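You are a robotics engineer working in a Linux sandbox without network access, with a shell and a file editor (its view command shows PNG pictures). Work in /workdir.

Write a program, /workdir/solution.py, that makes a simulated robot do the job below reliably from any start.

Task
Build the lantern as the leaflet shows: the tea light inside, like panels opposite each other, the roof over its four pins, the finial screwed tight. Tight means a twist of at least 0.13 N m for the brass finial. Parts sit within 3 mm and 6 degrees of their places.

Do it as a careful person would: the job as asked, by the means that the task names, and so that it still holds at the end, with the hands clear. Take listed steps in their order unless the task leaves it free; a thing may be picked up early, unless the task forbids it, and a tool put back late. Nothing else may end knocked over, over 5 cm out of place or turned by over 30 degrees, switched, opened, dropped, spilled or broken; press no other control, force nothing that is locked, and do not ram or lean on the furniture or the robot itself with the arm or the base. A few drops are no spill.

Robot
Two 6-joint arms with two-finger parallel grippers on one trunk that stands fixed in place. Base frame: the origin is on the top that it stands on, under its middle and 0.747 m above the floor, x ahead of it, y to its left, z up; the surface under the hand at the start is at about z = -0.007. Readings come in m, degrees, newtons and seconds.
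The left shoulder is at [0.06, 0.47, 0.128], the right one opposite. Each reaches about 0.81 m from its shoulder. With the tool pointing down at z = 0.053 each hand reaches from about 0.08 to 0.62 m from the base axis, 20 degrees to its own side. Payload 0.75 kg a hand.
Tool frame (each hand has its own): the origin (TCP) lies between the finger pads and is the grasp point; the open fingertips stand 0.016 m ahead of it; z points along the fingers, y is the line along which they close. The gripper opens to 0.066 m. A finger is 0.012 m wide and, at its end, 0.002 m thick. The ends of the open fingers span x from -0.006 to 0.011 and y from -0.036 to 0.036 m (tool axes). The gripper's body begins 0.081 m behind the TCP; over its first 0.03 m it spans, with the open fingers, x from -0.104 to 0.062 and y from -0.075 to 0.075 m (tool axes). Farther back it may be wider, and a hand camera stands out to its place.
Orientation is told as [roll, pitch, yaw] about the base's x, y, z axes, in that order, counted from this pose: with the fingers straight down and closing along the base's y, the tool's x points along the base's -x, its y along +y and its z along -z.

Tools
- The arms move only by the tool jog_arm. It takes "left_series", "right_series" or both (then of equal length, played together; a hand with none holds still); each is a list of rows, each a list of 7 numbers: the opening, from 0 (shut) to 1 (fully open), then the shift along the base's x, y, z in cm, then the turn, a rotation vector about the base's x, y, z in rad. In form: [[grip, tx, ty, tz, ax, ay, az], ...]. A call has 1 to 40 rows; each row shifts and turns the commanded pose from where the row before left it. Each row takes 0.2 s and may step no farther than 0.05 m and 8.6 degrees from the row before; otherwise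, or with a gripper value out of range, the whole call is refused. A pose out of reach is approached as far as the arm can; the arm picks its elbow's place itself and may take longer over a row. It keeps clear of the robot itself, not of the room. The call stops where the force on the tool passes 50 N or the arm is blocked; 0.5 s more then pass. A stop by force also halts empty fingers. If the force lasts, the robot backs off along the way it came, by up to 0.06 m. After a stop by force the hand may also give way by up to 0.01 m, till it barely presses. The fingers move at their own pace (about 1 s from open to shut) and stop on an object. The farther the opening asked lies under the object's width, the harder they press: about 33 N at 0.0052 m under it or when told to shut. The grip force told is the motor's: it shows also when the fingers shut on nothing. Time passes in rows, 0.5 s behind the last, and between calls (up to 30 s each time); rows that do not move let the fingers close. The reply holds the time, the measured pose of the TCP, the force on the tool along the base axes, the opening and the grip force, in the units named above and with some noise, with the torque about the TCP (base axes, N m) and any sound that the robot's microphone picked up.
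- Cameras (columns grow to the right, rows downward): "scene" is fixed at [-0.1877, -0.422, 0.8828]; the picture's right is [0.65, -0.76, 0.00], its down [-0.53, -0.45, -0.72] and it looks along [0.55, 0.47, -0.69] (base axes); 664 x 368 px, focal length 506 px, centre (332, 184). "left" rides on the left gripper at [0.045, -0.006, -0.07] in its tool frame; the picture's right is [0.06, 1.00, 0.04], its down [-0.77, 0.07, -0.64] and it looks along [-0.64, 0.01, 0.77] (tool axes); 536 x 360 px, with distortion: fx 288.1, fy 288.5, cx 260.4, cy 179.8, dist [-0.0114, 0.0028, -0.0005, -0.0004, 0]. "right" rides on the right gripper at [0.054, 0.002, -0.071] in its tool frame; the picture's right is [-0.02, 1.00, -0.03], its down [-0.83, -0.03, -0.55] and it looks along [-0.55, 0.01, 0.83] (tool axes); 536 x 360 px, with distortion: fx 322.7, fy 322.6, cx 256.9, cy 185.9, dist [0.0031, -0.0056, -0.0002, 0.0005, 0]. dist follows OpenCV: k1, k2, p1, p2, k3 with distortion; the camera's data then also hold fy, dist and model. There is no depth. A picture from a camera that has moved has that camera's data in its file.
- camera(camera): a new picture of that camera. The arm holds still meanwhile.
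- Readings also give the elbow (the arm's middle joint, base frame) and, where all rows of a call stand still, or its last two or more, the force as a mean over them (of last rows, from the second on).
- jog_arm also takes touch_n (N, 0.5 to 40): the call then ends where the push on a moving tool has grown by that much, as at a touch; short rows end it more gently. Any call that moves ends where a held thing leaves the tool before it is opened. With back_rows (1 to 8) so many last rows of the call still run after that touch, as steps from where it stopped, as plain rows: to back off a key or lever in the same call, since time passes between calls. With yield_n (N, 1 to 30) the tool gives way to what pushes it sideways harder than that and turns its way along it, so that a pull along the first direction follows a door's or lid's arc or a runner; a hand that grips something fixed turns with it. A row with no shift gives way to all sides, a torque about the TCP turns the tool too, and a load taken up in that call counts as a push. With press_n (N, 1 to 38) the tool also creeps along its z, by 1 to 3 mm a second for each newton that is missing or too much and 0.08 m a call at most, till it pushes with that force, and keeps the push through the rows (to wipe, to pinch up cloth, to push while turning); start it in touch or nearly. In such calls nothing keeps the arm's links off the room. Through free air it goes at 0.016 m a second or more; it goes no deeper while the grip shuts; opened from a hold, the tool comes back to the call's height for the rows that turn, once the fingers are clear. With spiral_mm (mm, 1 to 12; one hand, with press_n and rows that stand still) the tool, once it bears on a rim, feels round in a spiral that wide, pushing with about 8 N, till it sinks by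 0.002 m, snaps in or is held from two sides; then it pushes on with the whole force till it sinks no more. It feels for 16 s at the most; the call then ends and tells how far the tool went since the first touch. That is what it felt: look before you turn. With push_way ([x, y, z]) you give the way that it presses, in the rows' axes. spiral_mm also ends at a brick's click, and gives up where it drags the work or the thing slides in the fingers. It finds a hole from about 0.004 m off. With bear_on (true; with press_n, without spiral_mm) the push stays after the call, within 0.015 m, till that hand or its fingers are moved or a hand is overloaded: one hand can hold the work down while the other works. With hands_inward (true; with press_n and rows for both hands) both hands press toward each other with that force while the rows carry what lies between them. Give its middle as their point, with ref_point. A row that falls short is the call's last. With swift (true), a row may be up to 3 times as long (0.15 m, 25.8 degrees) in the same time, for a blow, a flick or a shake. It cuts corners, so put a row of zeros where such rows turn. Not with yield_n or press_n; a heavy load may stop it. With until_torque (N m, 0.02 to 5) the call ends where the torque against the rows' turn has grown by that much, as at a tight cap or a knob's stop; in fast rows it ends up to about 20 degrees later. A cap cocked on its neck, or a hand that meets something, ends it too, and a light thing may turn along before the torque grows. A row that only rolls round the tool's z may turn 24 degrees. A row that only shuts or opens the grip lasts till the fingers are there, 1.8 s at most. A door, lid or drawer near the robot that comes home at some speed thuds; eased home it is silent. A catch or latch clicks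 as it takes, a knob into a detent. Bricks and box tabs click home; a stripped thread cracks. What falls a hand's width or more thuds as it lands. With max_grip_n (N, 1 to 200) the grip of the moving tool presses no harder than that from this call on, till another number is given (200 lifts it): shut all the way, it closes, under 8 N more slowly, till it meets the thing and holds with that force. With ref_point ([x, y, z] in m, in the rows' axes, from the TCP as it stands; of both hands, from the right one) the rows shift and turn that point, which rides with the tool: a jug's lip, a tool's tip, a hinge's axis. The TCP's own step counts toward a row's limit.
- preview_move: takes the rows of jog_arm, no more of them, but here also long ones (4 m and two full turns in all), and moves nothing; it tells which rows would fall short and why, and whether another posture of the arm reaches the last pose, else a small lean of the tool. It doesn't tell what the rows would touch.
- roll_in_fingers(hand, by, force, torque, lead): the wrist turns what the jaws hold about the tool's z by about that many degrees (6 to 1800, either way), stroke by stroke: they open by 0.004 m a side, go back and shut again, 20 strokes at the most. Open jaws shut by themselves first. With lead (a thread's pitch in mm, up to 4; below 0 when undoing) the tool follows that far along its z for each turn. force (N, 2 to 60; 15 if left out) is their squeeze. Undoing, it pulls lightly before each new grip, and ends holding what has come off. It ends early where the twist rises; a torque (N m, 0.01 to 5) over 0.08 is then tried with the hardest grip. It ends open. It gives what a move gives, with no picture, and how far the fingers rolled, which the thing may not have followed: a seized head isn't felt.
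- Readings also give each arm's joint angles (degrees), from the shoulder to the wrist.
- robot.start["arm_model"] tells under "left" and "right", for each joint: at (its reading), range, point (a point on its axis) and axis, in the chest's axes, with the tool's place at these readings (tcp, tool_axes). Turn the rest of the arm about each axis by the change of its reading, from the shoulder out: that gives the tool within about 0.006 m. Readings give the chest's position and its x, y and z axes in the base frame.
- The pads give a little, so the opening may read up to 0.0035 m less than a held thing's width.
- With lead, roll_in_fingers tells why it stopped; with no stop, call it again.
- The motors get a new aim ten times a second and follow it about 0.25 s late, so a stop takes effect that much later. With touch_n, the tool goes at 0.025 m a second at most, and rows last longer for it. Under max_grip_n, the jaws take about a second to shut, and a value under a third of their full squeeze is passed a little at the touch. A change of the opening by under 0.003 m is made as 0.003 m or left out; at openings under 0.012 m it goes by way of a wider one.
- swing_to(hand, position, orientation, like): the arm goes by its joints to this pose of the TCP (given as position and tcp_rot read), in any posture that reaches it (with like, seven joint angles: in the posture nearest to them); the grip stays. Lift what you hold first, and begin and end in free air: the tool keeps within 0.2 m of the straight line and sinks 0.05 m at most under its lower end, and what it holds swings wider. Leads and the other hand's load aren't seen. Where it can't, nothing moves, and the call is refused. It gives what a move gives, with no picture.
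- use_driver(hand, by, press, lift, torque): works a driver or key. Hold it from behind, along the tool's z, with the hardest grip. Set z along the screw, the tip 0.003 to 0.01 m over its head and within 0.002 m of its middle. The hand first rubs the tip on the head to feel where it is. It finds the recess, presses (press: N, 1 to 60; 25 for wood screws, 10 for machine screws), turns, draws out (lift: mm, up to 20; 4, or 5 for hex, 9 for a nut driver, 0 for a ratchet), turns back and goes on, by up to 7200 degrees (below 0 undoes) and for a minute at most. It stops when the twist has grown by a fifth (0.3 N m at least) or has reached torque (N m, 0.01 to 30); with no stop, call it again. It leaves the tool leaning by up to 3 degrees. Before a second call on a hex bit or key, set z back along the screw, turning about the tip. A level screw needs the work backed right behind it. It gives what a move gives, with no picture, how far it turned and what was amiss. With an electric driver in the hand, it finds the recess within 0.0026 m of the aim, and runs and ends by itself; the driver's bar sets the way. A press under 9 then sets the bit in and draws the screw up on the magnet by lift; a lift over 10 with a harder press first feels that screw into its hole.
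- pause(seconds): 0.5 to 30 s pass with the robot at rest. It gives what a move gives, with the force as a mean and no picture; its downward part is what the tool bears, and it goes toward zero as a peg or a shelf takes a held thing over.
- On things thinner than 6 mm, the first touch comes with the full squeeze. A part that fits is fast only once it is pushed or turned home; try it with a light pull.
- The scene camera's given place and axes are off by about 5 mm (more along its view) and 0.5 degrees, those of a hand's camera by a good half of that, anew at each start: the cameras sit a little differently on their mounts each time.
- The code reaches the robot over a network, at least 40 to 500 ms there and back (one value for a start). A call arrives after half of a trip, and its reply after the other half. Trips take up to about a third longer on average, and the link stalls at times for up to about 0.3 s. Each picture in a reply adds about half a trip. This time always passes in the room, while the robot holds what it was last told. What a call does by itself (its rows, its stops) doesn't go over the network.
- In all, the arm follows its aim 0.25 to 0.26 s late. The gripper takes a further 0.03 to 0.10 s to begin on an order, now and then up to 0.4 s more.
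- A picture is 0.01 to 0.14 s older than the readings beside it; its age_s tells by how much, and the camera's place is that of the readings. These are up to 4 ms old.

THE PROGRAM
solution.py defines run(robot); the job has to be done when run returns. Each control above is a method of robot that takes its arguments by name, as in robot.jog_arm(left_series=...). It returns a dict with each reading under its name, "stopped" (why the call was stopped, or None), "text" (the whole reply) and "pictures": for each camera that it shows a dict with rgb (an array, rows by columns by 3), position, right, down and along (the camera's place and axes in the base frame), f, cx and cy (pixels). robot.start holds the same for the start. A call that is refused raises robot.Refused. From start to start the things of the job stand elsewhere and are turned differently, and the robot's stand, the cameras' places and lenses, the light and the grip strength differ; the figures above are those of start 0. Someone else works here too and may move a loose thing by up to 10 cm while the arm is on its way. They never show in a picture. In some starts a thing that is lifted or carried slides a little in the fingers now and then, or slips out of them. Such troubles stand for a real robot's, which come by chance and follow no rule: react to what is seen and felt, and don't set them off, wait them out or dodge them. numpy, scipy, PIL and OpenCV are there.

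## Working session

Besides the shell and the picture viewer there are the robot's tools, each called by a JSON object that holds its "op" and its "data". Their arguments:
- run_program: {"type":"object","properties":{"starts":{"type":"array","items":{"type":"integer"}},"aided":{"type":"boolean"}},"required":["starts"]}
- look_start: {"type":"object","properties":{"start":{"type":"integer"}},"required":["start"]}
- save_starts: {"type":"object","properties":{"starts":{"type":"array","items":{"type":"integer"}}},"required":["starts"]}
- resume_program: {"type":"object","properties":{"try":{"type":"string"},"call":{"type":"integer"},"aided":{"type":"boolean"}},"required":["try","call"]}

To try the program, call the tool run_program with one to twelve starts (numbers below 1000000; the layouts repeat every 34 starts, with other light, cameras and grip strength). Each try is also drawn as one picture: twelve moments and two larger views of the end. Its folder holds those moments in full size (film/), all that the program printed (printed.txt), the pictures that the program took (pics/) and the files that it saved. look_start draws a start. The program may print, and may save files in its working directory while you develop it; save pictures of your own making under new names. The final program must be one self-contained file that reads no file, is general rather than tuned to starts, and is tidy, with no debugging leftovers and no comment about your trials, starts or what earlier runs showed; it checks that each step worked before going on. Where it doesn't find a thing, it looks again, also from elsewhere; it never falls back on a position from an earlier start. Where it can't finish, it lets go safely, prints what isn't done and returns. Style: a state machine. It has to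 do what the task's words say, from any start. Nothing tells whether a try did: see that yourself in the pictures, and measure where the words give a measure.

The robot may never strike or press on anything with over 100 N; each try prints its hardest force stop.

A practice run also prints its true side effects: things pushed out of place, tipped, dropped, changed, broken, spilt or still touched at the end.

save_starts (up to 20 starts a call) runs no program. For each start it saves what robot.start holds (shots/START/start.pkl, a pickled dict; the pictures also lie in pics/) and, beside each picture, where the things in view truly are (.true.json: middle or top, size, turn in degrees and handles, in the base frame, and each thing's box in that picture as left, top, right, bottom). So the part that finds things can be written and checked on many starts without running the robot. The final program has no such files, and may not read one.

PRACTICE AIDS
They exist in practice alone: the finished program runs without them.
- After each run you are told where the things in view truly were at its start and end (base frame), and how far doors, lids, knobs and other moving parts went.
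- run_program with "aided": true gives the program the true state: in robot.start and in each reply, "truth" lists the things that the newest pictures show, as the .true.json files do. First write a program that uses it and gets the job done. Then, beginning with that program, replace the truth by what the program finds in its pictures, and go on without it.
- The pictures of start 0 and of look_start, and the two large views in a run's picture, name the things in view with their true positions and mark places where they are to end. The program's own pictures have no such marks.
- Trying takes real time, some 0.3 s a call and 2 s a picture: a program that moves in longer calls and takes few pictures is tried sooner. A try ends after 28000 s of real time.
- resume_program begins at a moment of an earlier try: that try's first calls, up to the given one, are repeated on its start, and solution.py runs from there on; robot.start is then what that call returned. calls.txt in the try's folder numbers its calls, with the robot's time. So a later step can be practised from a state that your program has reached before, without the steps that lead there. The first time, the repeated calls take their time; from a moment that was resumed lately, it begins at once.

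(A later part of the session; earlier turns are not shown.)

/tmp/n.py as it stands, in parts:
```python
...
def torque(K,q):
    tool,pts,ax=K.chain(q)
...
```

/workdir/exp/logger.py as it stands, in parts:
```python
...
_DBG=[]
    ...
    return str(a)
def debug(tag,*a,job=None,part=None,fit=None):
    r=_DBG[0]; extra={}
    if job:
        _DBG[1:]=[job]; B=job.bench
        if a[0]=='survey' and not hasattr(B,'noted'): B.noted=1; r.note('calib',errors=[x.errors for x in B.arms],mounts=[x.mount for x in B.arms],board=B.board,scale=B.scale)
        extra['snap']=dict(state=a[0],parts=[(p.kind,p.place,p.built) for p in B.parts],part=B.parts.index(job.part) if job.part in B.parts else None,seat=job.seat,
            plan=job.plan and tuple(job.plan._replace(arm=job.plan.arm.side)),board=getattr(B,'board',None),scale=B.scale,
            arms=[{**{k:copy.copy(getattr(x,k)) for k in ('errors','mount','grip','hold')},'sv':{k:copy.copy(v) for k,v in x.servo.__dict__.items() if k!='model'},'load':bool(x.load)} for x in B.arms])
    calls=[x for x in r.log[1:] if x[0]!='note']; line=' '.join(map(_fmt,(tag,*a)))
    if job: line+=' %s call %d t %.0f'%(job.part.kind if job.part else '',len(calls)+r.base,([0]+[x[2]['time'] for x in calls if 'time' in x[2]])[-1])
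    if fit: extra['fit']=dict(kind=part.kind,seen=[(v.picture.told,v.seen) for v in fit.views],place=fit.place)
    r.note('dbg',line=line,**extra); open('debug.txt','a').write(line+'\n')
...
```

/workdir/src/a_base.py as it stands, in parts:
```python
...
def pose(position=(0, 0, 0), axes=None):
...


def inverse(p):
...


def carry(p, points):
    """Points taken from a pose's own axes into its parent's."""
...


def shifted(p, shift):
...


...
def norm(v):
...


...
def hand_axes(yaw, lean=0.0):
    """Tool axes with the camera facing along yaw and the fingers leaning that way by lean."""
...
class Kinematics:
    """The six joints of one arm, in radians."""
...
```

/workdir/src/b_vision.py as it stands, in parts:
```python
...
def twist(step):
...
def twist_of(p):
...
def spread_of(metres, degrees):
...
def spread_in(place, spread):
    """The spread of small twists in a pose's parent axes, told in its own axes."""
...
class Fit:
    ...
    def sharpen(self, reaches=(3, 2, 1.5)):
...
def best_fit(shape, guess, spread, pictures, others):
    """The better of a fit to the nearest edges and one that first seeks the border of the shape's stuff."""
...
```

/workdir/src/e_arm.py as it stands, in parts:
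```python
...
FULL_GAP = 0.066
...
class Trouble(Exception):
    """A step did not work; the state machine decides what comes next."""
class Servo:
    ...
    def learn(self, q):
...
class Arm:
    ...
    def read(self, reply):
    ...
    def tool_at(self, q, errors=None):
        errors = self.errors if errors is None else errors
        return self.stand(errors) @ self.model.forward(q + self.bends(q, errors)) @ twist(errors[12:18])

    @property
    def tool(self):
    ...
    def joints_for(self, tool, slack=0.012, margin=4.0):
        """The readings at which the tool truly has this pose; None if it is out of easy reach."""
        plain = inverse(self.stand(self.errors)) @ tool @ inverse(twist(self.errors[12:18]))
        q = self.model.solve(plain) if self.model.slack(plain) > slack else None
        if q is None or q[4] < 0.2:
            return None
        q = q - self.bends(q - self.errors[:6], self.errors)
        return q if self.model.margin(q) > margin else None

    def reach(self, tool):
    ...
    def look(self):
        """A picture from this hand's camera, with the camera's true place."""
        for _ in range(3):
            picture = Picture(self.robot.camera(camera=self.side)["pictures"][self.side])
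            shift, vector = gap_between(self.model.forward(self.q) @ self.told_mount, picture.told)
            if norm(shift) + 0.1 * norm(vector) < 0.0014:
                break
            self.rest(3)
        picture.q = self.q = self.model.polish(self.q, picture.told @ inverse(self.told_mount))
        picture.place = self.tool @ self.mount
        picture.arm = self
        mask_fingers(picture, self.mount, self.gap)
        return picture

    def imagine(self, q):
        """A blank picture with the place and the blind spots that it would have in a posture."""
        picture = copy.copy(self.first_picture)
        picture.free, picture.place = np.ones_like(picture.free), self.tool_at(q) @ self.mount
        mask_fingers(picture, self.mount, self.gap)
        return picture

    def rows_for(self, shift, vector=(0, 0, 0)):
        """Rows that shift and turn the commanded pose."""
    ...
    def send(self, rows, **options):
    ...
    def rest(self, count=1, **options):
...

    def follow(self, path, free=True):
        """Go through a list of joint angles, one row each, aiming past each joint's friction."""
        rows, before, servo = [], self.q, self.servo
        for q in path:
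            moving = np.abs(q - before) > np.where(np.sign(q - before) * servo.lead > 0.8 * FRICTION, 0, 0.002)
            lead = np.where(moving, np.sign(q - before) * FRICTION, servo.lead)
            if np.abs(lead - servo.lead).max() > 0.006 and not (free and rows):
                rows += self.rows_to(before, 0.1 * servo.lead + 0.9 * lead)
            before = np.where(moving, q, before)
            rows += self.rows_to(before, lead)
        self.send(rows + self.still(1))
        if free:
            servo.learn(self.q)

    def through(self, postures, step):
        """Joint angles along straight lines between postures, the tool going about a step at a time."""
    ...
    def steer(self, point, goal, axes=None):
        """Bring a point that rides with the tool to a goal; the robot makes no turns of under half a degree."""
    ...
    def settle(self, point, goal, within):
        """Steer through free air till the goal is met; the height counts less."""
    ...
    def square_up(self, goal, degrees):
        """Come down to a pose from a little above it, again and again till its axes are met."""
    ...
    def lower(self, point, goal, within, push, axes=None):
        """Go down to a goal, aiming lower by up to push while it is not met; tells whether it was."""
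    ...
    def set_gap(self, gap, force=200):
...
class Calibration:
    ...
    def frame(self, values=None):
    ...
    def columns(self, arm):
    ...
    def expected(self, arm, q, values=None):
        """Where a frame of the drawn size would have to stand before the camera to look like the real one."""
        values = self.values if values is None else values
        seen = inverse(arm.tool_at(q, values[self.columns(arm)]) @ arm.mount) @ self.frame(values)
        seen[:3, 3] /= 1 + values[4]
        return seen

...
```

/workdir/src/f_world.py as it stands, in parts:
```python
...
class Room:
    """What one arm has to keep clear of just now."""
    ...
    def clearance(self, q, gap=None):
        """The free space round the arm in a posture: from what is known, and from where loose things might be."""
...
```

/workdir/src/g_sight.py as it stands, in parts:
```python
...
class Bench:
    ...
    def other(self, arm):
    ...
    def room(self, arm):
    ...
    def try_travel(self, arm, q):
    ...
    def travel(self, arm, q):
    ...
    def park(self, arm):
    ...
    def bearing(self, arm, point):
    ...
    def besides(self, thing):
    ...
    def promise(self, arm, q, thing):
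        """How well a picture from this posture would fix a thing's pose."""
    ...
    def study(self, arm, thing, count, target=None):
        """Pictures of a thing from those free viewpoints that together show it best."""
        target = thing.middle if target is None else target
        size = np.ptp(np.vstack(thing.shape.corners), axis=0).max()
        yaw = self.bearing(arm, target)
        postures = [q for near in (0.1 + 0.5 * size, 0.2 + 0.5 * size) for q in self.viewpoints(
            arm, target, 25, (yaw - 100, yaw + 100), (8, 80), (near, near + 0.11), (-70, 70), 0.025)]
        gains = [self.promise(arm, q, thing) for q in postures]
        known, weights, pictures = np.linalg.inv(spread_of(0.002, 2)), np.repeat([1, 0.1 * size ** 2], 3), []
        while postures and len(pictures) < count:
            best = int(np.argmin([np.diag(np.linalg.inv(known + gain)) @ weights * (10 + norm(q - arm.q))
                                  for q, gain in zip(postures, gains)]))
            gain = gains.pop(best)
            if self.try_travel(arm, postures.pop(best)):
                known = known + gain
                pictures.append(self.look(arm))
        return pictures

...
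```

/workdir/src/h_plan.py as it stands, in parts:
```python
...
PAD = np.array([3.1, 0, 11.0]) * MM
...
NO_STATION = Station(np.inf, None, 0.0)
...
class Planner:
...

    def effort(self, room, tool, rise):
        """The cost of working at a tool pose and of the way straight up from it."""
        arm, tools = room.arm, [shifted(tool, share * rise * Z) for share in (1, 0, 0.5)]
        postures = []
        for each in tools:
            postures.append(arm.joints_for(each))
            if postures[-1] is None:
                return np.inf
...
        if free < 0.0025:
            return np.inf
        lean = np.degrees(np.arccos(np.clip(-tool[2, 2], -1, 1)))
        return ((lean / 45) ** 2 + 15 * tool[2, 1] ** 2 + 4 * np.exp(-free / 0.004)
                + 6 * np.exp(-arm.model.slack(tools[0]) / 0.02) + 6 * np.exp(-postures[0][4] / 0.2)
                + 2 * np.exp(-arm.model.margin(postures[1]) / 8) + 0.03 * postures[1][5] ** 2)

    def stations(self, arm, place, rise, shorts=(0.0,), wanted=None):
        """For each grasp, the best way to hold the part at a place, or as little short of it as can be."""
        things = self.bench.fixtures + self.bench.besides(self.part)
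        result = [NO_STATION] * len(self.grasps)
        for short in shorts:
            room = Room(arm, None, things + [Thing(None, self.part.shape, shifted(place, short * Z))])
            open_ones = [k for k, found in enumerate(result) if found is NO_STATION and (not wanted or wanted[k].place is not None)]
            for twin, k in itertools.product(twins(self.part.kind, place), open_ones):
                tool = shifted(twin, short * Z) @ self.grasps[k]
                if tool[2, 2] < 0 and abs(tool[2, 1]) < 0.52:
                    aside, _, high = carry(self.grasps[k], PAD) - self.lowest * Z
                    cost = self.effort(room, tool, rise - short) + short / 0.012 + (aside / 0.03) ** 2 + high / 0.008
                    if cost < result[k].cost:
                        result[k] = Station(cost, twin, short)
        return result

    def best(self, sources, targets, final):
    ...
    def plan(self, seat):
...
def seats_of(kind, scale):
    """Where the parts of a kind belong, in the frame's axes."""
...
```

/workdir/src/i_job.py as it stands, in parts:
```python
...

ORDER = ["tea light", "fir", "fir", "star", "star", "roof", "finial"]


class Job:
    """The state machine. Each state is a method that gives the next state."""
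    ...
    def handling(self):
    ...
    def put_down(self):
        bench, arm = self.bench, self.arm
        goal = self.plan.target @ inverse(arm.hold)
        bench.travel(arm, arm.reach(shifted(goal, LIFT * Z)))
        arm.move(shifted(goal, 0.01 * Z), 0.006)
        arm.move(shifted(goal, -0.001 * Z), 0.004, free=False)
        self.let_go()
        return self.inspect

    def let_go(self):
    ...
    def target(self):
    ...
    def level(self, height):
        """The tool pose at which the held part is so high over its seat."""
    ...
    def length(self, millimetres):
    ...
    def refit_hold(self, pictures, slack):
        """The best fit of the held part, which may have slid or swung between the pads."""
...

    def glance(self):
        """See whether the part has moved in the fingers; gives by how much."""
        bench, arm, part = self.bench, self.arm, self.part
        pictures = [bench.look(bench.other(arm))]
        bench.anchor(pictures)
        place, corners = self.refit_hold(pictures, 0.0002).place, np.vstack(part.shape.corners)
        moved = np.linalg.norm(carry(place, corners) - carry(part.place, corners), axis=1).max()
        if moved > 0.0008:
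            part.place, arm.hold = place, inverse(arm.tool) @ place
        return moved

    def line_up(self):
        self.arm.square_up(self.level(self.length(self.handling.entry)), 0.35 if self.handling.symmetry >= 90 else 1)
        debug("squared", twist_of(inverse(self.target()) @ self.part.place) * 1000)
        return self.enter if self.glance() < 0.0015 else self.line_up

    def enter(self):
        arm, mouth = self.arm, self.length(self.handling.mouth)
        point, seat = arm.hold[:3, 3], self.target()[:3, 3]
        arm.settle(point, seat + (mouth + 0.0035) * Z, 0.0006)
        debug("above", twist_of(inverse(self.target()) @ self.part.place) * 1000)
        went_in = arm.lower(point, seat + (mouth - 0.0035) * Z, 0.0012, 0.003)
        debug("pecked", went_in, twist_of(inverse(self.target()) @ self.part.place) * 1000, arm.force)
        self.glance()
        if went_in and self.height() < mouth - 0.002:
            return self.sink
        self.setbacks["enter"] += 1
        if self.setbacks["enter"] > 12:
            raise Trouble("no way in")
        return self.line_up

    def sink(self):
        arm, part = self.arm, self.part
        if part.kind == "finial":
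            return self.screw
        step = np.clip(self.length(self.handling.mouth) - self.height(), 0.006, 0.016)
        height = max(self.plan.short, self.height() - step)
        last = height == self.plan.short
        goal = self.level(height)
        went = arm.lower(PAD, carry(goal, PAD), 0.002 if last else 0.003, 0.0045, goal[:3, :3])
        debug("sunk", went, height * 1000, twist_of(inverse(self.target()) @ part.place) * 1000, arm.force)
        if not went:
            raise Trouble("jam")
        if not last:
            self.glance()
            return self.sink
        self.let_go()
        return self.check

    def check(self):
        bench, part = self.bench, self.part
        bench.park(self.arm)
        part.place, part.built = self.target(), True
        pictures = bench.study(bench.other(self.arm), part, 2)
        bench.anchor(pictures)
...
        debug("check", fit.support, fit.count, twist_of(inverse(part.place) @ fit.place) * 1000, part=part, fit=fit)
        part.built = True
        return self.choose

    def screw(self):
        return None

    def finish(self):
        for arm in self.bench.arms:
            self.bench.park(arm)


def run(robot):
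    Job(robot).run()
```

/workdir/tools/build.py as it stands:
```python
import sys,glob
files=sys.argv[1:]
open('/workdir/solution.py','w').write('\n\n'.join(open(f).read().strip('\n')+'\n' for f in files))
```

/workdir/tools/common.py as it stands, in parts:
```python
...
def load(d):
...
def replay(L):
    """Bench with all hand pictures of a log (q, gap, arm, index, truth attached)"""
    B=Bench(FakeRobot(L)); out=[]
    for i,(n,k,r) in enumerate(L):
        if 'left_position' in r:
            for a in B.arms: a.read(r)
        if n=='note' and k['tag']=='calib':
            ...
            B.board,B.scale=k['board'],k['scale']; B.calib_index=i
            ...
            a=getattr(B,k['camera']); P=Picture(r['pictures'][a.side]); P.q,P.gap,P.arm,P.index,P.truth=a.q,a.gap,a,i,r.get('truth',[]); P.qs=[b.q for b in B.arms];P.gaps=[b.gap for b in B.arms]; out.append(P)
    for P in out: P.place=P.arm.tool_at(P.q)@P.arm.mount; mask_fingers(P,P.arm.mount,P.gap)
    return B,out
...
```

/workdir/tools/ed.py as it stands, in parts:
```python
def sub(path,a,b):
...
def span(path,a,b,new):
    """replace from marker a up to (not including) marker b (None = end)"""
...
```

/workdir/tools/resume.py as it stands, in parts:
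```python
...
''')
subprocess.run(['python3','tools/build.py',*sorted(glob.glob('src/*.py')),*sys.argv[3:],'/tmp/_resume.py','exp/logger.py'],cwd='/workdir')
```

```bash
cd /workdir && sed 's/\.0\b//g' runs/023_start3/debug.txt
```

```text
state _restore  call 531 t 0
state _screw finial call 531 t 0
anchor 0.76 [35, 47, 78] [-0.2 -0.4 0 0.1 0.4 -3.7]
fit 0.75 [0.6 -0 1.3 -1.6 -25.9 -0.3]
gripped [349 39 168] -134/0 [349 39 132] -87/0 F [-0.4 0.1 -0.2] Tz 0.05 lag -0.01 q6 92 [0.1 -0.6 3.2]
turn [350 39 171] 166/0 [350 39 135] -87/1 F [5.4 -9 2.3] Tz 0.07 lag -0.35 q6 32 [0.8 -1.2 6.4]
turn [350 38 173] 106/2 [350 39 137] -88/2 F [2.3 -4.6 -2.5] Tz 0.07 lag -0.28 q6 -27 [0.4 -2.7 8.6]
turn [348 36 174] 46/3 [349 37 138] -88/3 F [-0.4 0.5 -4.4] Tz -0.01 lag -0.15 q6 -87 [-1.9 -4.2 10]
open [348 39 167] 47/0 [348 39 132] -87/0 F [-1 1.8 -5.5] Tz 0.02 lag 0.01 q6 -87 [-1.8 -4.3 10.9]
gripped [349 38 168] 47/0 [349 38 132] -87/0 F [4.7 -5 -0.1] Tz -0.03 lag 0.05 q6 92 [0.4 -1.9 -1.3]
turn [349 37 168] -13/1 [349 38 132] -87/1 F [2.7 -2.8 -0.4] Tz 0.02 lag -0.46 q6 33 [0.5 -2.8 -0.9]
turn [349 36 168] -72/1 [349 37 133] -87/1 F [3 -4.7 2.9] Tz 0.06 lag -0.48 q6 -27 [-0 -4.8 -1.1]
turn [349 34 168] -133/1 [349 35 133] -87/1 F [3.9 -6.7 4] Tz 0.01 lag -0.49 q6 -86 [-0.8 -6.8 -1]
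open [349 37 167] -133/0 [349 37 132] -87/0 F [4.3 -7.3 1.8] Tz 0.01 lag -0.21 q6 -87 [-0.3 -7.6 -1.1]
gripped [348 39 167] -133/0 [348 39 132] -88/0 F [3 -4.9 -0.4] Tz -0.06 lag -0.01 q6 93 [-0.3 0.6 -1.1]
turn [347 40 167] 167/0 [347 40 132] -87/0 F [7.4 -12.8 1.9] Tz 0.08 lag -0.19 q6 33 [-0.7 -0.3 -0.6]
turn [345 40 169] 107/2 [347 40 134] -87/2 F [7.8 -12.8 5.7] Tz 0.05 lag -0.51 q6 -26 [-3.5 -2.2 1]
turn [345 39 170] 47/4 [347 39 135] -88/3 F [2.1 -2.2 -0.3] Tz 0.04 lag -0.25 q6 -86 [-5.1 -2.8 2.2]
open [348 39 166] 47/0 [348 39 132] -88/0 F [1.5 -3.7 -0.5] Tz -0.01 lag -0.20 q6 -86 [-5 -2.8 2.2]
gripped [348 39 166] 47/0 [348 39 132] -88/0 F [3.7 -6 1] Tz -0.04 lag -0.13 q6 94 [-0.5 0.1 -3.1]
turn [348 40 166] -14/0 [348 40 132] -87/0 F [5.1 -7.1 0.1] Tz 0.04 lag -0.16 q6 34 [-0.1 -1.1 -3.4]
turn [347 39 167] -75/1 [348 39 133] -88/1 F [3.1 -7.8 4.9] Tz 0.01 lag -0.44 q6 -26 [-2.1 -2.7 -2.6]
turn [347 39 168] -136/2 [348 39 133] -88/2 F [6.7 -10.2 5.3] Tz 0.07 lag -0.33 q6 -85 [-3.3 -2.9 -3]
open [348 39 166] -136/0 [348 39 132] -88/0 F [1 -3.5 -0.1] Tz 0.02 lag 0.07 q6 -86 [-3.5 -3.1 -3]
gripped [348 39 166] -136/0 [348 39 132] -88/0 F [6.7 -10.1 6.5] Tz 0.03 lag 0.05 q6 94 [-0.6 0 -4.8]
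turn [348 40 166] 162/0 [348 40 132] -87/0 F [5.5 -9.5 3.3] Tz 0.05 lag -0.10 q6 34 [-0.4 -0.5 -4.9]
turn [347 40 167] 102/1 [348 40 133] -88/1 F [4.5 -10.3 5.8] Tz 0.06 lag -0.59 q6 -26 [-1.7 -1.6 -4.8]
turn [347 39 167] 39/2 [348 39 133] -88/2 F [6.3 -11.3 4.6] Tz 0.08 lag -0.49 q6 -85 [-2.9 -2.5 -5.6]
open [348 40 165] 40/0 [348 40 132] -87/0 F [6.8 -11.2 4.1] Tz 0.04 lag -0.14 q6 -86 [-2.5 -2.6 -8]
gripped [348 38 165] 40/0 [348 38 132] -87/0 F [-1.4 1.1 0.2] Tz -0.04 lag -0.30 q6 94 [-0.4 -0.6 -1.2]
turn [346 38 169] -21/3 [348 39 136] -87/3 F [-3.1 5.3 -4.6] Tz 0.00 lag -0.88 q6 35 [-1.7 -2.1 2.8]
turn [345 37 171] -80/5 [348 38 137] -88/5 F [-0.2 -2.7 -0.2] Tz 0.02 lag -1.08 q6 -24 [-3.4 -4.7 4.5]
turn [344 34 171] -139/6 [348 35 138] -88/6 F [1.5 -3.6 0.4] Tz 0.07 lag -0.71 q6 -83 [-5.7 -6.7 4.9]
open [349 38 165] -138/0 [349 38 132] -87/0 F [6 -10.4 2.9] Tz 0.05 lag -0.31 q6 -84 [-3.8 -7.5 3.2]
gripped [348 39 165] -138/0 [348 39 132] -87/0 F [1.3 -1.6 0] Tz -0.02 lag -0.12 q6 96 [0.3 -0 -7.8]
turn [348 40 165] 159/0 [348 40 132] -87/0 F [3.4 -4.8 1.4] Tz 0.06 lag -0.05 q6 36 [0.2 -1.1 -8.2]
turn [347 39 166] 100/2 [348 39 133] -88/2 F [4.6 -9.7 5.2] Tz 0.03 lag -0.49 q6 -23 [-1.7 -3.3 -7.7]
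turn [347 38 167] 40/3 [348 38 134] -88/2 F [-1.4 0.8 1.8] Tz 0.11 lag -0.19 q6 -83 [-4.1 -4.1 -6.5]
open [349 39 164] 40/0 [349 39 132] -88/0 F [5.8 -8 5.5] Tz -0.03 lag 0.12 q6 -84 [-2.9 -4 -7.5]
gripped [347 39 165] 41/0 [347 39 132] -87/0 F [0.5 -2.2 0.6] Tz 0.01 lag -0.03 q6 96 [-0.1 0.1 -8]
turn [347 40 164] -21/0 [347 39 132] -87/0 F [2 -2.6 1.3] Tz 0.02 lag -0.57 q6 36 [0.4 -1.5 -7.9]
turn [347 38 165] -79/2 [348 38 133] -87/2 F [1.9 -4 4.7] Tz 0.04 lag -0.83 q6 -23 [-1.8 -4 -7.4]
turn [344 38 169] -139/5 [347 38 137] -88/5 F [-1.6 -1.8 4.3] Tz 0.13 lag -1.00 q6 -82 [-7.7 -6.7 -3.7]
open [349 38 164] -139/0 [349 38 132] -88/0 F [2.4 -3.7 3.5] Tz 0.05 lag 0.02 q6 -83 [-3.9 -5.1 -3.7]
gripped [348 39 164] -139/0 [348 39 132] -88/0 F [1 -1 -0.4] Tz 0.01 lag 0.05 q6 96 [0.9 1 -6.9]
turn [348 42 165] 158/1 [348 41 132] -87/1 F [3.8 -7.4 3.9] Tz 0.05 lag -0.77 q6 37 [1 0.6 -5.2]
turn [346 39 166] 100/2 [348 39 134] -87/2 F [3 -8.6 1.9] Tz 0.02 lag -0.59 q6 -22 [-2 -3.9 -4.7]
turn [343 37 170] 41/7 [347 37 138] -88/7 F [-1.2 -1.3 1.7] Tz 0.11 lag -0.54 q6 -82 [-6.9 -5.9 -1.8]
open [349 37 163] 41/0 [349 37 132] -87/0 F [1.3 -3.9 2.4] Tz 0.03 lag -0.28 q6 -82 [-4.8 -5.3 -1.6]
gripped [348 38 163] 41/0 [348 38 132] -87/0 F [5.9 -9.5 4.6] Tz -0.01 lag 0.02 q6 97 [-0 -0.6 -5.9]
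turn [348 39 163] -22/0 [348 39 132] -87/0 F [6.5 -10.2 3.7] Tz 0.04 lag -0.78 q6 38 [-0.4 -1.2 -4.8]
turn [347 38 165] -80/2 [348 39 133] -88/2 F [5.4 -8.1 4] Tz 0.04 lag -0.79 q6 -21 [-2.2 -3 -3.7]
turn [343 37 169] -139/7 [347 37 138] -88/7 F [3.3 -5.4 7.3] Tz 0.09 lag -1.17 q6 -80 [-6.2 -3.8 -0.4]
open [349 38 163] -139/0 [349 38 132] -88/0 F [4 -6.2 2.3] Tz 0.04 lag -0.78 q6 -81 [-5.2 -4.4 -0.2]
```

```bash
cd /workdir && python3 - <<'EOF'
exec(open('/workdir/tools/common.py').read())
for run in('020_start3','020_start0'):
  L=pickle.load(open(f'/workdir/runs/{run}/log.pkl','rb'))
  for s in('left','right'):
    K=Kinematics(L[0][2],s); I=inverse(K.tool); print(K.wrist*1000,carry(I,K.points[5])*1000,I[:3,:3]@K.axes[5]*100,np.degrees(K.limits).ravel())
EOF
```

```text
[  -0.      0.06 -199.72] [  0.09   0.05 -95.01] [  -0.08    0.   -100.  ] [-175.  175. -104.   70.    2.  178. -175.  175. -105.  126. -175.  175.]
[  -0.02   -0.08 -199.73] [  0.04  -0.03 -95.01] [  0.08   0.   100.  ] [-175.  175. -104.   70.    2.  178. -175.  175. -105.  126. -175.  175.]
[  -0.     -0.   -199.81] [  0.05  -0.02 -95.  ] [  -0.08    0.   -100.  ] [-175.  175. -104.   70.    2.  178. -175.  175. -105.  126. -175.  175.]
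[  -0.07   -0.06 -199.81] [  0.06  -0.07 -95.  ] [  0.08   0.   100.  ] [-175.  175. -104.   70.    2.  178. -175.  175. -105.  126. -175.  175.]
```

```bash
cd /workdir; python3 - <<'EOF'
exec(open('/workdir/tools/common.py').read())
out=[]
for n in list(range(37))+[68,69,70,102,103,1000,1034]:
    T={}
    for f in glob.glob(f'shots/{n}/pics/*.true.json'):
        d=json.load(open(f)); d=d if isinstance(d,list) else d.get('things',d)
        for t in d: T[t['name']]=t
    if 'lantern frame' not in T: continue
    t=T['lantern frame']; c=np.array(t['centre']); s=(t['foot_top_z'][1]-t['foot_top_z'][0])/.1243
    w=np.r_[c[:2],t['foot_top_z'][0]+(.1465+.0075+.010)*s+.211]
    out.append((round(max(.606-norm(w-[.06,y,.128]) for y in(.47,-.47))*1000),n))
print(sorted(out))
EOF
```

```text
[(-5, 21), (-5, 26), (-1, 4), (0, 1), (0, 35), (0, 69), (0, 103), (1, 20), (5, 6), (5, 23), (13, 15), (14, 18), (16, 31), (17, 16), (18, 5), (18, 25), (19, 7), (22, 22), (22, 30), (26, 17), (27, 9), (29, 0), (29, 32), (29, 34), (29, 68), (29, 102), (32, 3), (32, 19), (47, 1000), (48, 12), (48, 27), (52, 24), (56, 13), (62, 11), (64, 8), (66, 29), (68, 2), (68, 36), (68, 70), (77, 33), (81, 28), (91, 10)]
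```

```bash
cd /workdir && python3 - <<'EOF'
import pickle,glob,numpy as np
np.set_printoptions(precision=2,suppress=True,linewidth=170)
E=[]
for f in sorted(glob.glob('runs/01[5-9]*/log.pkl')+glob.glob('runs/020*/log.pkl')):
    for n,k,r in pickle.load(open(f,'rb')):
        if k.get('tag')=='calib': E.append([e[12:18]*1000 for e in k['errors']])
E=np.array(E); print(len(E)); print(E.mean(0)); print(E.std(0))
EOF
```

```text
8
[[ 0.18  0.17  0.18  3.37  1.67 -0.05]
 [ 0.14  0.13  0.26 -2.28  1.31  0.06]]
[[0.11 0.14 0.18 0.69 0.71 0.07]
 [0.17 0.13 0.1  0.41 0.64 0.04]]
```

```bash
cd /workdir && python3 - <<'EOF'
exec(open('tools/ed.py').read())
f='src/e_arm.py'
sub(f,''' @ twist(errors[12:18])

''','''

    def camera_at(self, q, errors=None):
        errors = self.errors if errors is None else errors
        return self.tool_at(q, errors) @ twist(errors[12:18]) @ self.mount

''')
sub(f,' @ tool @ inverse(twist(self.errors[12:18]))',' @ tool')
sub(f,'picture.place = self.tool @ self.mount','picture.place = self.camera_at(self.q)')
sub(f,'self.tool_at(q) @ self.mount','self.camera_at(q)')
sub(f,'arm.tool_at(q, values[self.columns(arm)]) @ arm.mount','arm.camera_at(q, values[self.columns(arm)])')
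s=open('tools/common.py').read().replace('P.arm.tool_at(P.q)@P.arm.mount','P.arm.camera_at(P.q)'); open('tools/common.py','w').write(s)
sub(f,'''    def follow(self, path, free=True):''','''    def follow(self, path, free=True, **options):''')
sub(f,'''        self.send(rows + self.still(1))
        if free:''','''        self.send(rows + self.still(1), **options)
        if free:''')
f='src/g_sight.py'
span(f,'        gains = [self.promise',None,'''        gains = {k: self.promise(arm, q, thing) for k, q in enumerate(postures)}
        known, weights, pictures = np.linalg.inv(spread_of(0.002, 2)), np.repeat([1, 0.1 * size ** 2], 3), []
        while gains and len(pictures) < count:
            chosen = []
            while gains and len(pictures + chosen) < count:
                chosen.append(min(gains, key=lambda k: np.diag(np.linalg.inv(known + gains[k])) @ weights))
                known = known + gains.pop(chosen[-1])
            pictures += [self.look(arm) for k in chosen[::-1] if self.try_travel(arm, postures[k])]
        return pictures

    def anchor(self, pictures):
        """Find the lantern anew, by its roof once that is on, and tie the pictures' places to it."""
        built = [part for part in self.parts if part.built]
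        mark = next((part for part in built if part.kind == "roof"), self.frame)
        spread = spread_of((0.001, 0.001, 0.0002), (0.05, 0.05, 0.6))
        fit = best_fit(mark.shape, mark.place, spread, pictures, self.besides(mark))
        debug("anchor", fit.support, [view.count for view in fit.views], twist_of(inverse(mark.place) @ fit.place) * 1000)
        if fit.support < 0.4:
            return
        change = fit.place @ inverse(mark.place)
        for part in built:
            part.place = change @ part.place
        for view in fit.views:
            left = np.linalg.inv(np.linalg.inv(spread_in(view.seen, view.picture.doubt)) + 0.3 * view.information)
            view.picture.place = fit.place @ inverse(view.seen)
            view.picture.doubt = spread_in(inverse(view.seen), left)
''')
sub(f,'''"""Pictures of a thing from those free viewpoints that together show it best."""''','''"""Pictures of a thing from those free viewpoints that together show it best, the very best last."""''')
sub('src/h_plan.py','''        free = min(room.clearance(q, self.handling.opening * MM)[0] for q in postures)
''','''        free = min(room.clearance(q, self.handling.opening * MM)[0] for q in postures)
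        free = min(free, *(shut.clearance(q, self.handling.width * MM)[0] for q in postures))
''')
sub('src/h_plan.py','def effort(self, room, tool, rise):','def effort(self, room, shut, tool, rise):')
sub('src/h_plan.py','self.effort(room, tool, rise - short)','self.effort(room, shut, tool, rise - short)')
sub('src/h_plan.py','''        result = [NO_STATION] * len(self.grasps)
''','''        result, shut = [NO_STATION] * len(self.grasps), Room(arm, None, things)
''')
f='src/i_job.py'
span(f,'    def glance','    def sink','''    def glance(self):
        """See whether the part has moved in the fingers; gives by how much."""
        bench, arm, part = self.bench, self.arm, self.part
        pictures = [bench.look(bench.other(arm))]
        bench.anchor(pictures)
        still = Fit(part.shape, part.place, spread_of(0.0002, 0.1), pictures, bench.besides(part)).sharpen()
        fit, corners = self.refit_hold(pictures, 0.0002), np.vstack(part.shape.corners)
        self.seen = fit.place
        if fit.support < still.support + 0.12:
            return 0.0
        moved = np.linalg.norm(carry(fit.place, corners) - carry(part.place, corners), axis=1).max()
        part.place, arm.hold = fit.place, inverse(arm.tool) @ fit.place
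        debug("moved", moved * 1000, still.support)
        return moved

    def line_up(self):
        self.arm.square_up(self.level(self.length(self.handling.entry)), 0.35 if self.handling.symmetry >= 90 else 1)
        debug("squared", twist_of(inverse(self.target()) @ self.part.place) * 1000)
        return self.enter if self.glance() < 0.0015 else self.measure

    def enter(self):
        arm, mouth = self.arm, self.length(self.handling.mouth)
        point, seat = arm.hold[:3, 3], self.target()[:3, 3]
        arm.settle(point, seat + (mouth + 0.0035) * Z, 0.0006)
        debug("above", twist_of(inverse(self.target()) @ self.part.place) * 1000)
        arm.lower(point, seat + (mouth - 0.0035) * Z, 0.0016, 0.003)
        self.glance()
        depth = mouth - (self.seen[2, 3] - self.target()[2, 3])
        debug("pecked", depth * 1000, twist_of(inverse(self.target()) @ self.part.place) * 1000, arm.force)
        if depth > 0.0016:
            self.goal = self.target()
            return self.sink
        self.setbacks["enter"] += 1
        if self.setbacks["enter"] > 12:
            raise Trouble("no way in")
        return self.line_up

''')
sub(f,'''            return self.screw
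''','''            self.let_go()
            return self.check
''')
sub(f,'goal = self.level(height)','goal = shifted(self.goal, height * Z) @ inverse(arm.hold)')
sub(f,'''        if not last:
''','''        if not last:
            arm.servo.learn(arm.q)
''')
span(f,'    def check(self)','    def finish','''    def check(self):
        bench, part = self.bench, self.part
        bench.park(self.arm)
        if part.kind != "finial":
            part.place = self.target()
        part.built = True
        pictures = bench.study(bench.other(self.arm), part, 2)
        part.built = False
        bench.anchor(pictures)
        fit = best_fit(part.shape, part.place, spread_of(0.003, 4), pictures, bench.besides(part))
        debug("check", fit.support, fit.count, twist_of(inverse(self.target()) @ fit.place) * 1000, part=part, fit=fit)
        part.built = True
        if part.kind == "finial":
            part.place = shifted(self.target(), (fit.place[2, 3] - self.target()[2, 3]) * Z)
            return self.straddle
        return self.choose

    def round_finial(self, rise=0.0):
        """The tool's poses along a stroke."""
        return [pose(self.part.place[:3, 3] + (0.0105 + rise) * Z, axes) @ pose(-SPINDLE) for axes in self.stroke]

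    def straddle(self):
        bench, point = self.bench, self.part.middle
        arm = min(bench.arms, key=lambda arm: norm(arm.model.shoulder - point))
        self.plan = self.plan._replace(arm=arm)
        for lean, half in STROKES:
            self.stroke = [hand_axes(bench.bearing(arm, point) + spin, lean) for spin in range(half, -half - 1, -8)]
            if all(arm.joints_for(tool, 0.014) is not None for tool in self.round_finial()):
                break
        debug("strokes", arm.side, lean, half)
        bench.park(bench.other(arm))
        arm.set_gap(FULL_GAP)
        tools = self.round_finial(0.012)
        bench.travel(arm, arm.reach(tools[len(tools) // 2]))
        arm.set_gap(self.handling.opening * MM)
        return self.wind_back

    def wind_back(self):
        bench, arm, part = self.bench, self.arm, self.part
        pictures = [bench.look(arm)]
        path = [arm.reach(tool) for tool in self.round_finial(0.007)]
        arm.follow(arm.through([arm.q, *path[int(cdist([arm.q], path).argmin())::-1]], 0.046))
        pictures.append(bench.look(arm))
        bench.anchor(pictures)
        fit = best_fit(part.shape, part.place, spread_of((0.0002, 0.0002, 0.001), 0.2), pictures, bench.besides(part))
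        debug("finial", fit.support, fit.count, twist_of(inverse(self.target()) @ fit.place) * 1000, part=part, fit=fit)
        part.place = shifted(self.target(), (fit.place[2, 3] - self.target()[2, 3]) * Z)
        return self.screw

    def screw(self):
        arm, tools = self.arm, self.round_finial()
        goal = carry(tools[0], SPINDLE)
        arm.steer(SPINDLE, goal + 0.002 * Z, tools[0][:3, :3])
        arm.servo.learn(arm.q)
        arm.steer(SPINDLE, np.minimum(goal, [9, 9, carry(arm.tool, SPINDLE)[2] - 0.0005]))
        arm.set_gap(0, 8)
        debug("grip", (carry(arm.tool, SPINDLE) - goal) * 1000, arm.gap * 1000, truth=arm)
        try:
            arm.follow([arm.reach(shifted(tool, -(0.001 + 0.001 * k / 30) * Z)) for k, tool in enumerate(tools)][1:], False, until_torque=0.1)
        except Trouble as trouble:
            debug("stop", trouble, arm.torque, truth=arm)
            return self.tighten
        debug("turned", (carry(arm.tool, SPINDLE) - goal) * 1000, arm.torque[2], truth=arm)
        arm.set_gap(self.handling.opening * MM)
        self.setbacks["stroke"] += 1
        return self.wind_back if self.setbacks["stroke"] < 40 else None

    def tighten(self):
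        return None

''')
sub(f,'''"roof", "finial"]
''','''"roof", "finial"]
SPINDLE = PAD * Z
STROKES = [(0, 128), (8, 56), (12, 56), (16, 56), (22, 56), (30, 56)]
''')
sub('exp/logger.py','part=None,fit=None):\n    r=_DBG[0]; extra={}','''part=None,fit=None,truth=None):
    r=_DBG[0]; extra={}
    if truth:
        T={t['name']:t for t in [x for x in r.log if x[0]!='note'][-1][2].get('truth',[])}
        a+=tuple(x for n in('brass finial','lantern roof') if n in T for x in(np.array(T[n]['centre'])*1000,'%.0f/%d'%(T[n]['yaw'],T[n]['tilt'])))''')
EOF
cat > exp/e9.py <<'EOF'

def _tighten(self):
    a=self.arm; R=a.robot
    a.set_gap(0); a.rest(4); debug('hard',a.torque*100,np.degrees(a.q[5]),truth=a)
    for k in range(30):
        a.send(a.rows_for((0,0,0),np.radians(1.5)*a.servo.command[:3,2])+a.still(3)); r=[x for x in R.log if x[0]!='note'][-1][2]
        debug('t',a.torque[2],R.pause(seconds=1)[a.side+'_wrist_torque'][2],np.degrees(a.q[5]),r.get('sound',''),[t['yaw'] for t in r['truth'] if t['name']=='lantern board'],truth=a)
Job.tighten=_tighten
EOF
python3 tools/resume.py 020_start3 531 exp/e9.py
```

```text
sink
```

{"op": "resume_program", "data": {"try": "020_start3", "call": 531, "aided": true}}

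```text
start 3: the program ran to its end; ended at 1233 s after 151 calls; force stops 0; side effects: lantern finial is still touched; picture: runs/024_start3/film.png
truly, at the start (base frame, m): battery tea light middle [0.265, -0.081, 0.017], turned 128.0 degrees; fir panel middle [0.298, 0.327, 0.047], turned 98.0 degrees; fir panel middle [0.406, 0.338, 0.047], turned 92.0 degrees; star panel middle [0.399, 0.203, 0.047], turned 91.0 degrees; star panel middle [0.286, 0.203, 0.047], turned 92.0 degrees; lantern roof middle [0.383, -0.205, 0.02], turned -12.0 degrees; brass finial middle [0.272, -0.233, 0.012], turned 128.0 degrees; lantern frame middle [0.346, 0.036, 0.06], turned -88.0 degrees; lantern board middle [0.346, 0.036, 0.0], turned -88.0 degrees; lantern leaflet middle [0.613, 0.057, 0.123], turned -90.0 degrees; beeswax candle middle [0.477, -0.435, 0.045], turned -101.0 degrees
truly, at the end (base frame, m): fir panel middle [0.393, 0.041, 0.062], turned 93.0 degrees; fir panel middle [0.301, 0.037, 0.062], turned 93.0 degrees; star panel middle [0.349, -0.007, 0.062], turned -177.0 degrees; star panel middle [0.344, 0.085, 0.062], turned -177.0 degrees; lantern roof middle [0.346, 0.039, 0.132], turned -87.0 degrees; brass finial middle [0.346, 0.039, 0.161], turned -51.0 degrees; lantern frame middle [0.347, 0.039, 0.06], turned -87.0 degrees; lantern board middle [0.348, 0.039, 0.0], turned -88.0 degrees; brass candle cup middle [0.245, -0.469, 0.018], turned -10.0 degrees; brass candle cup middle [0.325, -0.464, 0.015], turned -66.0 degrees; lantern leaflet middle [0.613, 0.057, 0.123], turned -90.0 degrees; beeswax candle middle [0.409, -0.497, 0.045], turned -95.0 degrees; beeswax candle middle [0.477, -0.435, 0.045], turned -101.0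 degrees; brass candle cup middle [0.385, -0.547, 0.015], turned -51.0 degrees; beeswax candle middle [0.479, -0.489, 0.045], turned -105.0 degrees; beeswax candle middle [0.48, -0.618, 0.045], turned -87.0 degrees
```

```bash
cd /workdir && sed 's/\.0\b//g' runs/024_start3/debug.txt | grep -v '^state'
```

```text
anchor 0.86 [334, 316] [-2.9 2.8 0 -0.4 0.2 5.1]
check 0.83 235 [-4.4 -1.6 8.6 -2.3 5.2 11.4]
strokes left 0 128
anchor 0.86 [288, 232] [-0.6 0.2 -0 -0.2 0.3 0.4]
finial 0.24 226 [-0.2 0.1 8.8 -0.3 -1.8 0.5]
grip [-0.5 0.8 -4.7] 25.40 [350 40 168] -134/0 [350 40 132] -87/0
turned [-5.7 -1.6 -0] -0.03 [352 41 172] -31/3 [350 41 137] -88/3
anchor 0.84 [211, 240] [-0.1 -0.2 0 -0 0.1 2.6]
finial 0.24 228 [-0 0.4 8.2 -1.1 0.9 2.5]
grip [-0.1 0.8 -2] 25.10 [350 39 167] -31/0 [350 39 132] -87/0
turned [-3.4 -0.6 3.1] 0.00 [354 43 172] 71/5 [351 42 138] -88/5
anchor 0.85 [220, 240] [0 0.4 0 0 0.1 -2.3]
finial 0.26 229 [-0.1 0 8 -0.1 -1.2 -2.3]
grip [-1.6 0.4 -2.7] 25.40 [349 40 166] 71/0 [349 40 132] -87/0
turned [-3.1 -3.2 0.6] 0.04 [354 40 169] 175/4 [352 40 135] -88/4
anchor 0.87 [222, 244] [0.1 -0.7 0 -0 0.1 4.3]
finial 0.21 228 [-0.1 -0 8.7 0.5 -0.9 4.2]
grip [-1 -1.1 1.1] 25.10 [349 39 166] 176/0 [349 39 132] -87/0
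turned [-3.9 -2.5 1.7] 0.04 [351 41 166] -79/1 [351 40 133] -87/1
anchor 0.88 [221, 244] [-0.2 0.2 0 -0.1 -0 -3.2]
finial 0.25 227 [-0.1 0.1 9.7 -0.1 0.7 -3.2]
grip [-0.2 1.3 -1.9] 25.40 [350 40 165] -78/0 [350 40 132] -87/0
turned [-3.4 -0.5 0.6] 0.04 [354 43 168] 27/3 [353 42 135] -87/3
anchor 0.84 [216, 234] [0 -0 -0 -0.1 0.1 -2.1]
finial 0.22 229 [-0.2 0.2 10 -1.6 -1 -2.1]
grip [-0.2 -0.5 1.3] 25.10 [350 39 164] 32/0 [350 39 132] -87/0
turned [-4.1 -0.8 2.7] 0.03 [351 43 166] 134/2 [350 42 134] -87/2
anchor 0.86 [219, 267] [0.3 0.2 0 0 0 -2]
finial 0.23 226 [0 0.1 9.3 -0.6 -0.2 -2.1]
grip [-1 -0.7 -1.2] 25.40 [350 39 164] 136/0 [350 39 132] -87/0
turned [-5.1 -3.3 -4.9] 0.03 [350 40 163] -115/0 [350 40 132] -87/0
anchor 0.87 [211, 235] [-0.4 0.2 0 -0 0 3.2]
finial 0.18 229 [-0.2 0.2 9.4 0.4 -0.3 3.2]
grip [-0.6 0.7 -1.8] 25.40 [350 40 163] -114/0 [350 40 132] -87/0
turned [-1.8 -0.6 0.5] 0.01 [356 43 165] -10/3 [354 43 135] -87/3
anchor 0.84 [213, 235] [0.2 -0.9 0 -0.1 0 -0.7]
finial 0.20 231 [-0 0.2 8.9 -1.1 0.4 -0.7]
grip [0.2 0.8 -0.6] 25.10 [350 39 162] -8/0 [350 39 132] -87/0
turned [-5.1 -2.3 -1.1] 0.04 [352 41 163] 99/1 [351 41 133] -87/1
anchor 0.87 [216, 235] [0 -0.1 -0 -0 0 -0.9]
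finial 0.18 227 [0 0.1 8.9 -0.2 0.3 -0.9]
grip [-0.5 0 -4.3] 25.40 [349 40 162] 100/0 [349 40 132] -87/0
stop the left arm was stopped: stopped in row 35 (left hand): the held thing left the tool; the commanded pose is now the measured one [0.1 0.2 0] [340 46 166] -51/3 [342 45 136] -88/3
hard [-19 -19 -2] -127.61 [338 45 166] -51/4 [340 44 136] -87/4
t 0.02 0.03 -128.70  [-88] [339 45 166] -51/4 [340 44 136] -87/4
t 0.02 0.01 -130.48  [-88] [338 44 165] -51/4 [340 43 136] -87/4
t 0.00 0.03 -131.64  [-88] [339 44 165] -51/3 [340 43 136] -87/3
t -0.01 0.01 -133.45  [-88] [339 45 165] -51/3 [340 44 136] -87/3
t 0.05 0.06 -134.80  [-88] [339 44 165] -51/3 [340 44 136] -87/3
t 0.02 0.04 -136.28  [-88] [339 45 165] -51/3 [340 44 136] -87/3
t 0.05 0.05 -138.09  [-88] [339 45 165] -51/3 [340 44 136] -87/3
t 0.07 0.05 -139.20  [-88] [338 45 165] -51/3 [340 44 136] -87/3
t 0.02 -0.01 -140.80  [-88] [339 45 165] -51/3 [340 44 136] -87/3
t 0.04 0.06 -142.40  [-88] [338 45 165] -51/3 [340 44 136] -87/3
t 0.02 0.04 -144.21  [-88] [338 45 166] -51/4 [340 44 136] -87/4
t 0.03 -0.02 -145.29  [-88] [338 44 165] -51/3 [340 44 136] -87/3
t 0.05 0.08 -146.89  [-88] [338 43 165] -51/3 [339 43 135] -87/3
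t 0.12 0.02 -148.48  [-88] [338 43 165] -51/3 [340 43 136] -87/3
t 0.05 0.07 -149.99  [-88] [338 44 165] -51/3 [339 43 136] -87/3
t 0.09 0.04 -151.29  [-88] [337 44 165] -51/4 [339 43 136] -87/4
t 0.05 0.07 -152.79  [-88] [338 44 165] -51/4 [339 43 136] -87/4
t 0.05 0.08 -154.50  [-88] [337 44 165] -51/4 [339 43 136] -87/4
t 0.08 0.10 -156.00  [-88] [337 44 166] -51/4 [339 44 136] -87/4
t 0.09 0.07 -157.36  [-88] [337 45 166] -51/4 [339 44 136] -87/4
t 0.08 0.02 -159.05  [-88] [337 45 166] -51/4 [339 44 136] -87/4
t 0.07 0.08 -160.56  [-88] [338 45 166] -51/4 [339 45 136] -87/4
t 0.07 0.03 -162.30  [-88] [337 45 166] -51/4 [339 44 136] -87/4
t 0.04 0.03 -163.55  [-88] [337 45 166] -51/4 [339 44 136] -87/4
t 0.06 0.03 -165.29  [-88] [337 45 166] -51/4 [339 44 136] -87/4
t 0.06 0.05 -166.35  [-88] [337 45 166] -51/4 [339 44 136] -87/4
t 0.05 0.01 -168.10  [-88] [338 45 166] -51/4 [339 45 136] -87/4
t 0.00 0.05 -169.61  [-88] [347 39 161] -51/0 [347 39 132] -87/0
t 0.02 0.01 -171.19  [-88] [346 39 161] -51/0 [346 39 132] -87/0
t 0.04 0.02 -172.79  [-88] [346 39 161] -51/0 [346 39 132] -87/0
```

```bash
cd /workdir && cat >> exp/e9.py <<'EOF'
def _fix(self):
    B=self.bench; B.parts[1].place=B.frame.place@seats_of('roof',B.scale)[0]; assert B.parts[1].kind=='roof'
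    return self.sink
Job.fix=_fix; FIRST='fix'
EOF
python3 tools/resume.py 020_start3 531 exp/e9.py
```

```text
sink
```

{"op": "resume_program", "data": {"try": "020_start3", "call": 531, "aided": true}}

```text
start 3: the program ran to its end; ended at 1219 s after 151 calls; force stops 0; side effects: lantern finial is still touched; picture: runs/025_start3/film.png
truly, at the start (base frame, m): battery tea light middle [0.265, -0.081, 0.017], turned 128.0 degrees; fir panel middle [0.298, 0.327, 0.047], turned 98.0 degrees; fir panel middle [0.406, 0.338, 0.047], turned 92.0 degrees; star panel middle [0.399, 0.203, 0.047], turned 91.0 degrees; star panel middle [0.286, 0.203, 0.047], turned 92.0 degrees; lantern roof middle [0.383, -0.205, 0.02], turned -12.0 degrees; brass finial middle [0.272, -0.233, 0.012], turned 128.0 degrees; lantern frame middle [0.346, 0.036, 0.06], turned -88.0 degrees; lantern board middle [0.346, 0.036, 0.0], turned -88.0 degrees; lantern leaflet middle [0.613, 0.057, 0.123], turned -90.0 degrees; beeswax candle middle [0.477, -0.435, 0.045], turned -101.0 degrees
truly, at the end (base frame, m): fir panel middle [0.296, 0.038, 0.063], turned 93.0 degrees; star panel middle [0.344, -0.006, 0.066], turned -177.0 degrees; star panel middle [0.34, 0.086, 0.066], turned -177.0 degrees; lantern roof middle [0.337, 0.04, 0.135], turned -87.0 degrees; brass finial middle [0.335, 0.04, 0.165], turned -51.0 degrees; lantern frame middle [0.343, 0.04, 0.063], turned -87.0 degrees; lantern board middle [0.347, 0.039, 0.0], turned -88.0 degrees; brass candle cup middle [0.245, -0.469, 0.018], turned -10.0 degrees; brass candle cup middle [0.325, -0.464, 0.015], turned -66.0 degrees; lantern leaflet middle [0.613, 0.057, 0.123], turned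 -90.0 degrees; beeswax candle middle [0.409, -0.497, 0.045], turned -95.0 degrees; beeswax candle middle [0.477, -0.435, 0.045], turned -101.0 degrees; brass candle cup middle [0.385, -0.547, 0.015], turned -51.0 degrees; beeswax candle middle [0.479, -0.489, 0.045], turned -105.0 degrees; beeswax candle middle [0.48, -0.618, 0.045], turned -87.0 degrees; advent ring middle [0.38, -0.765, 0.014], turned -86.0 degrees
```

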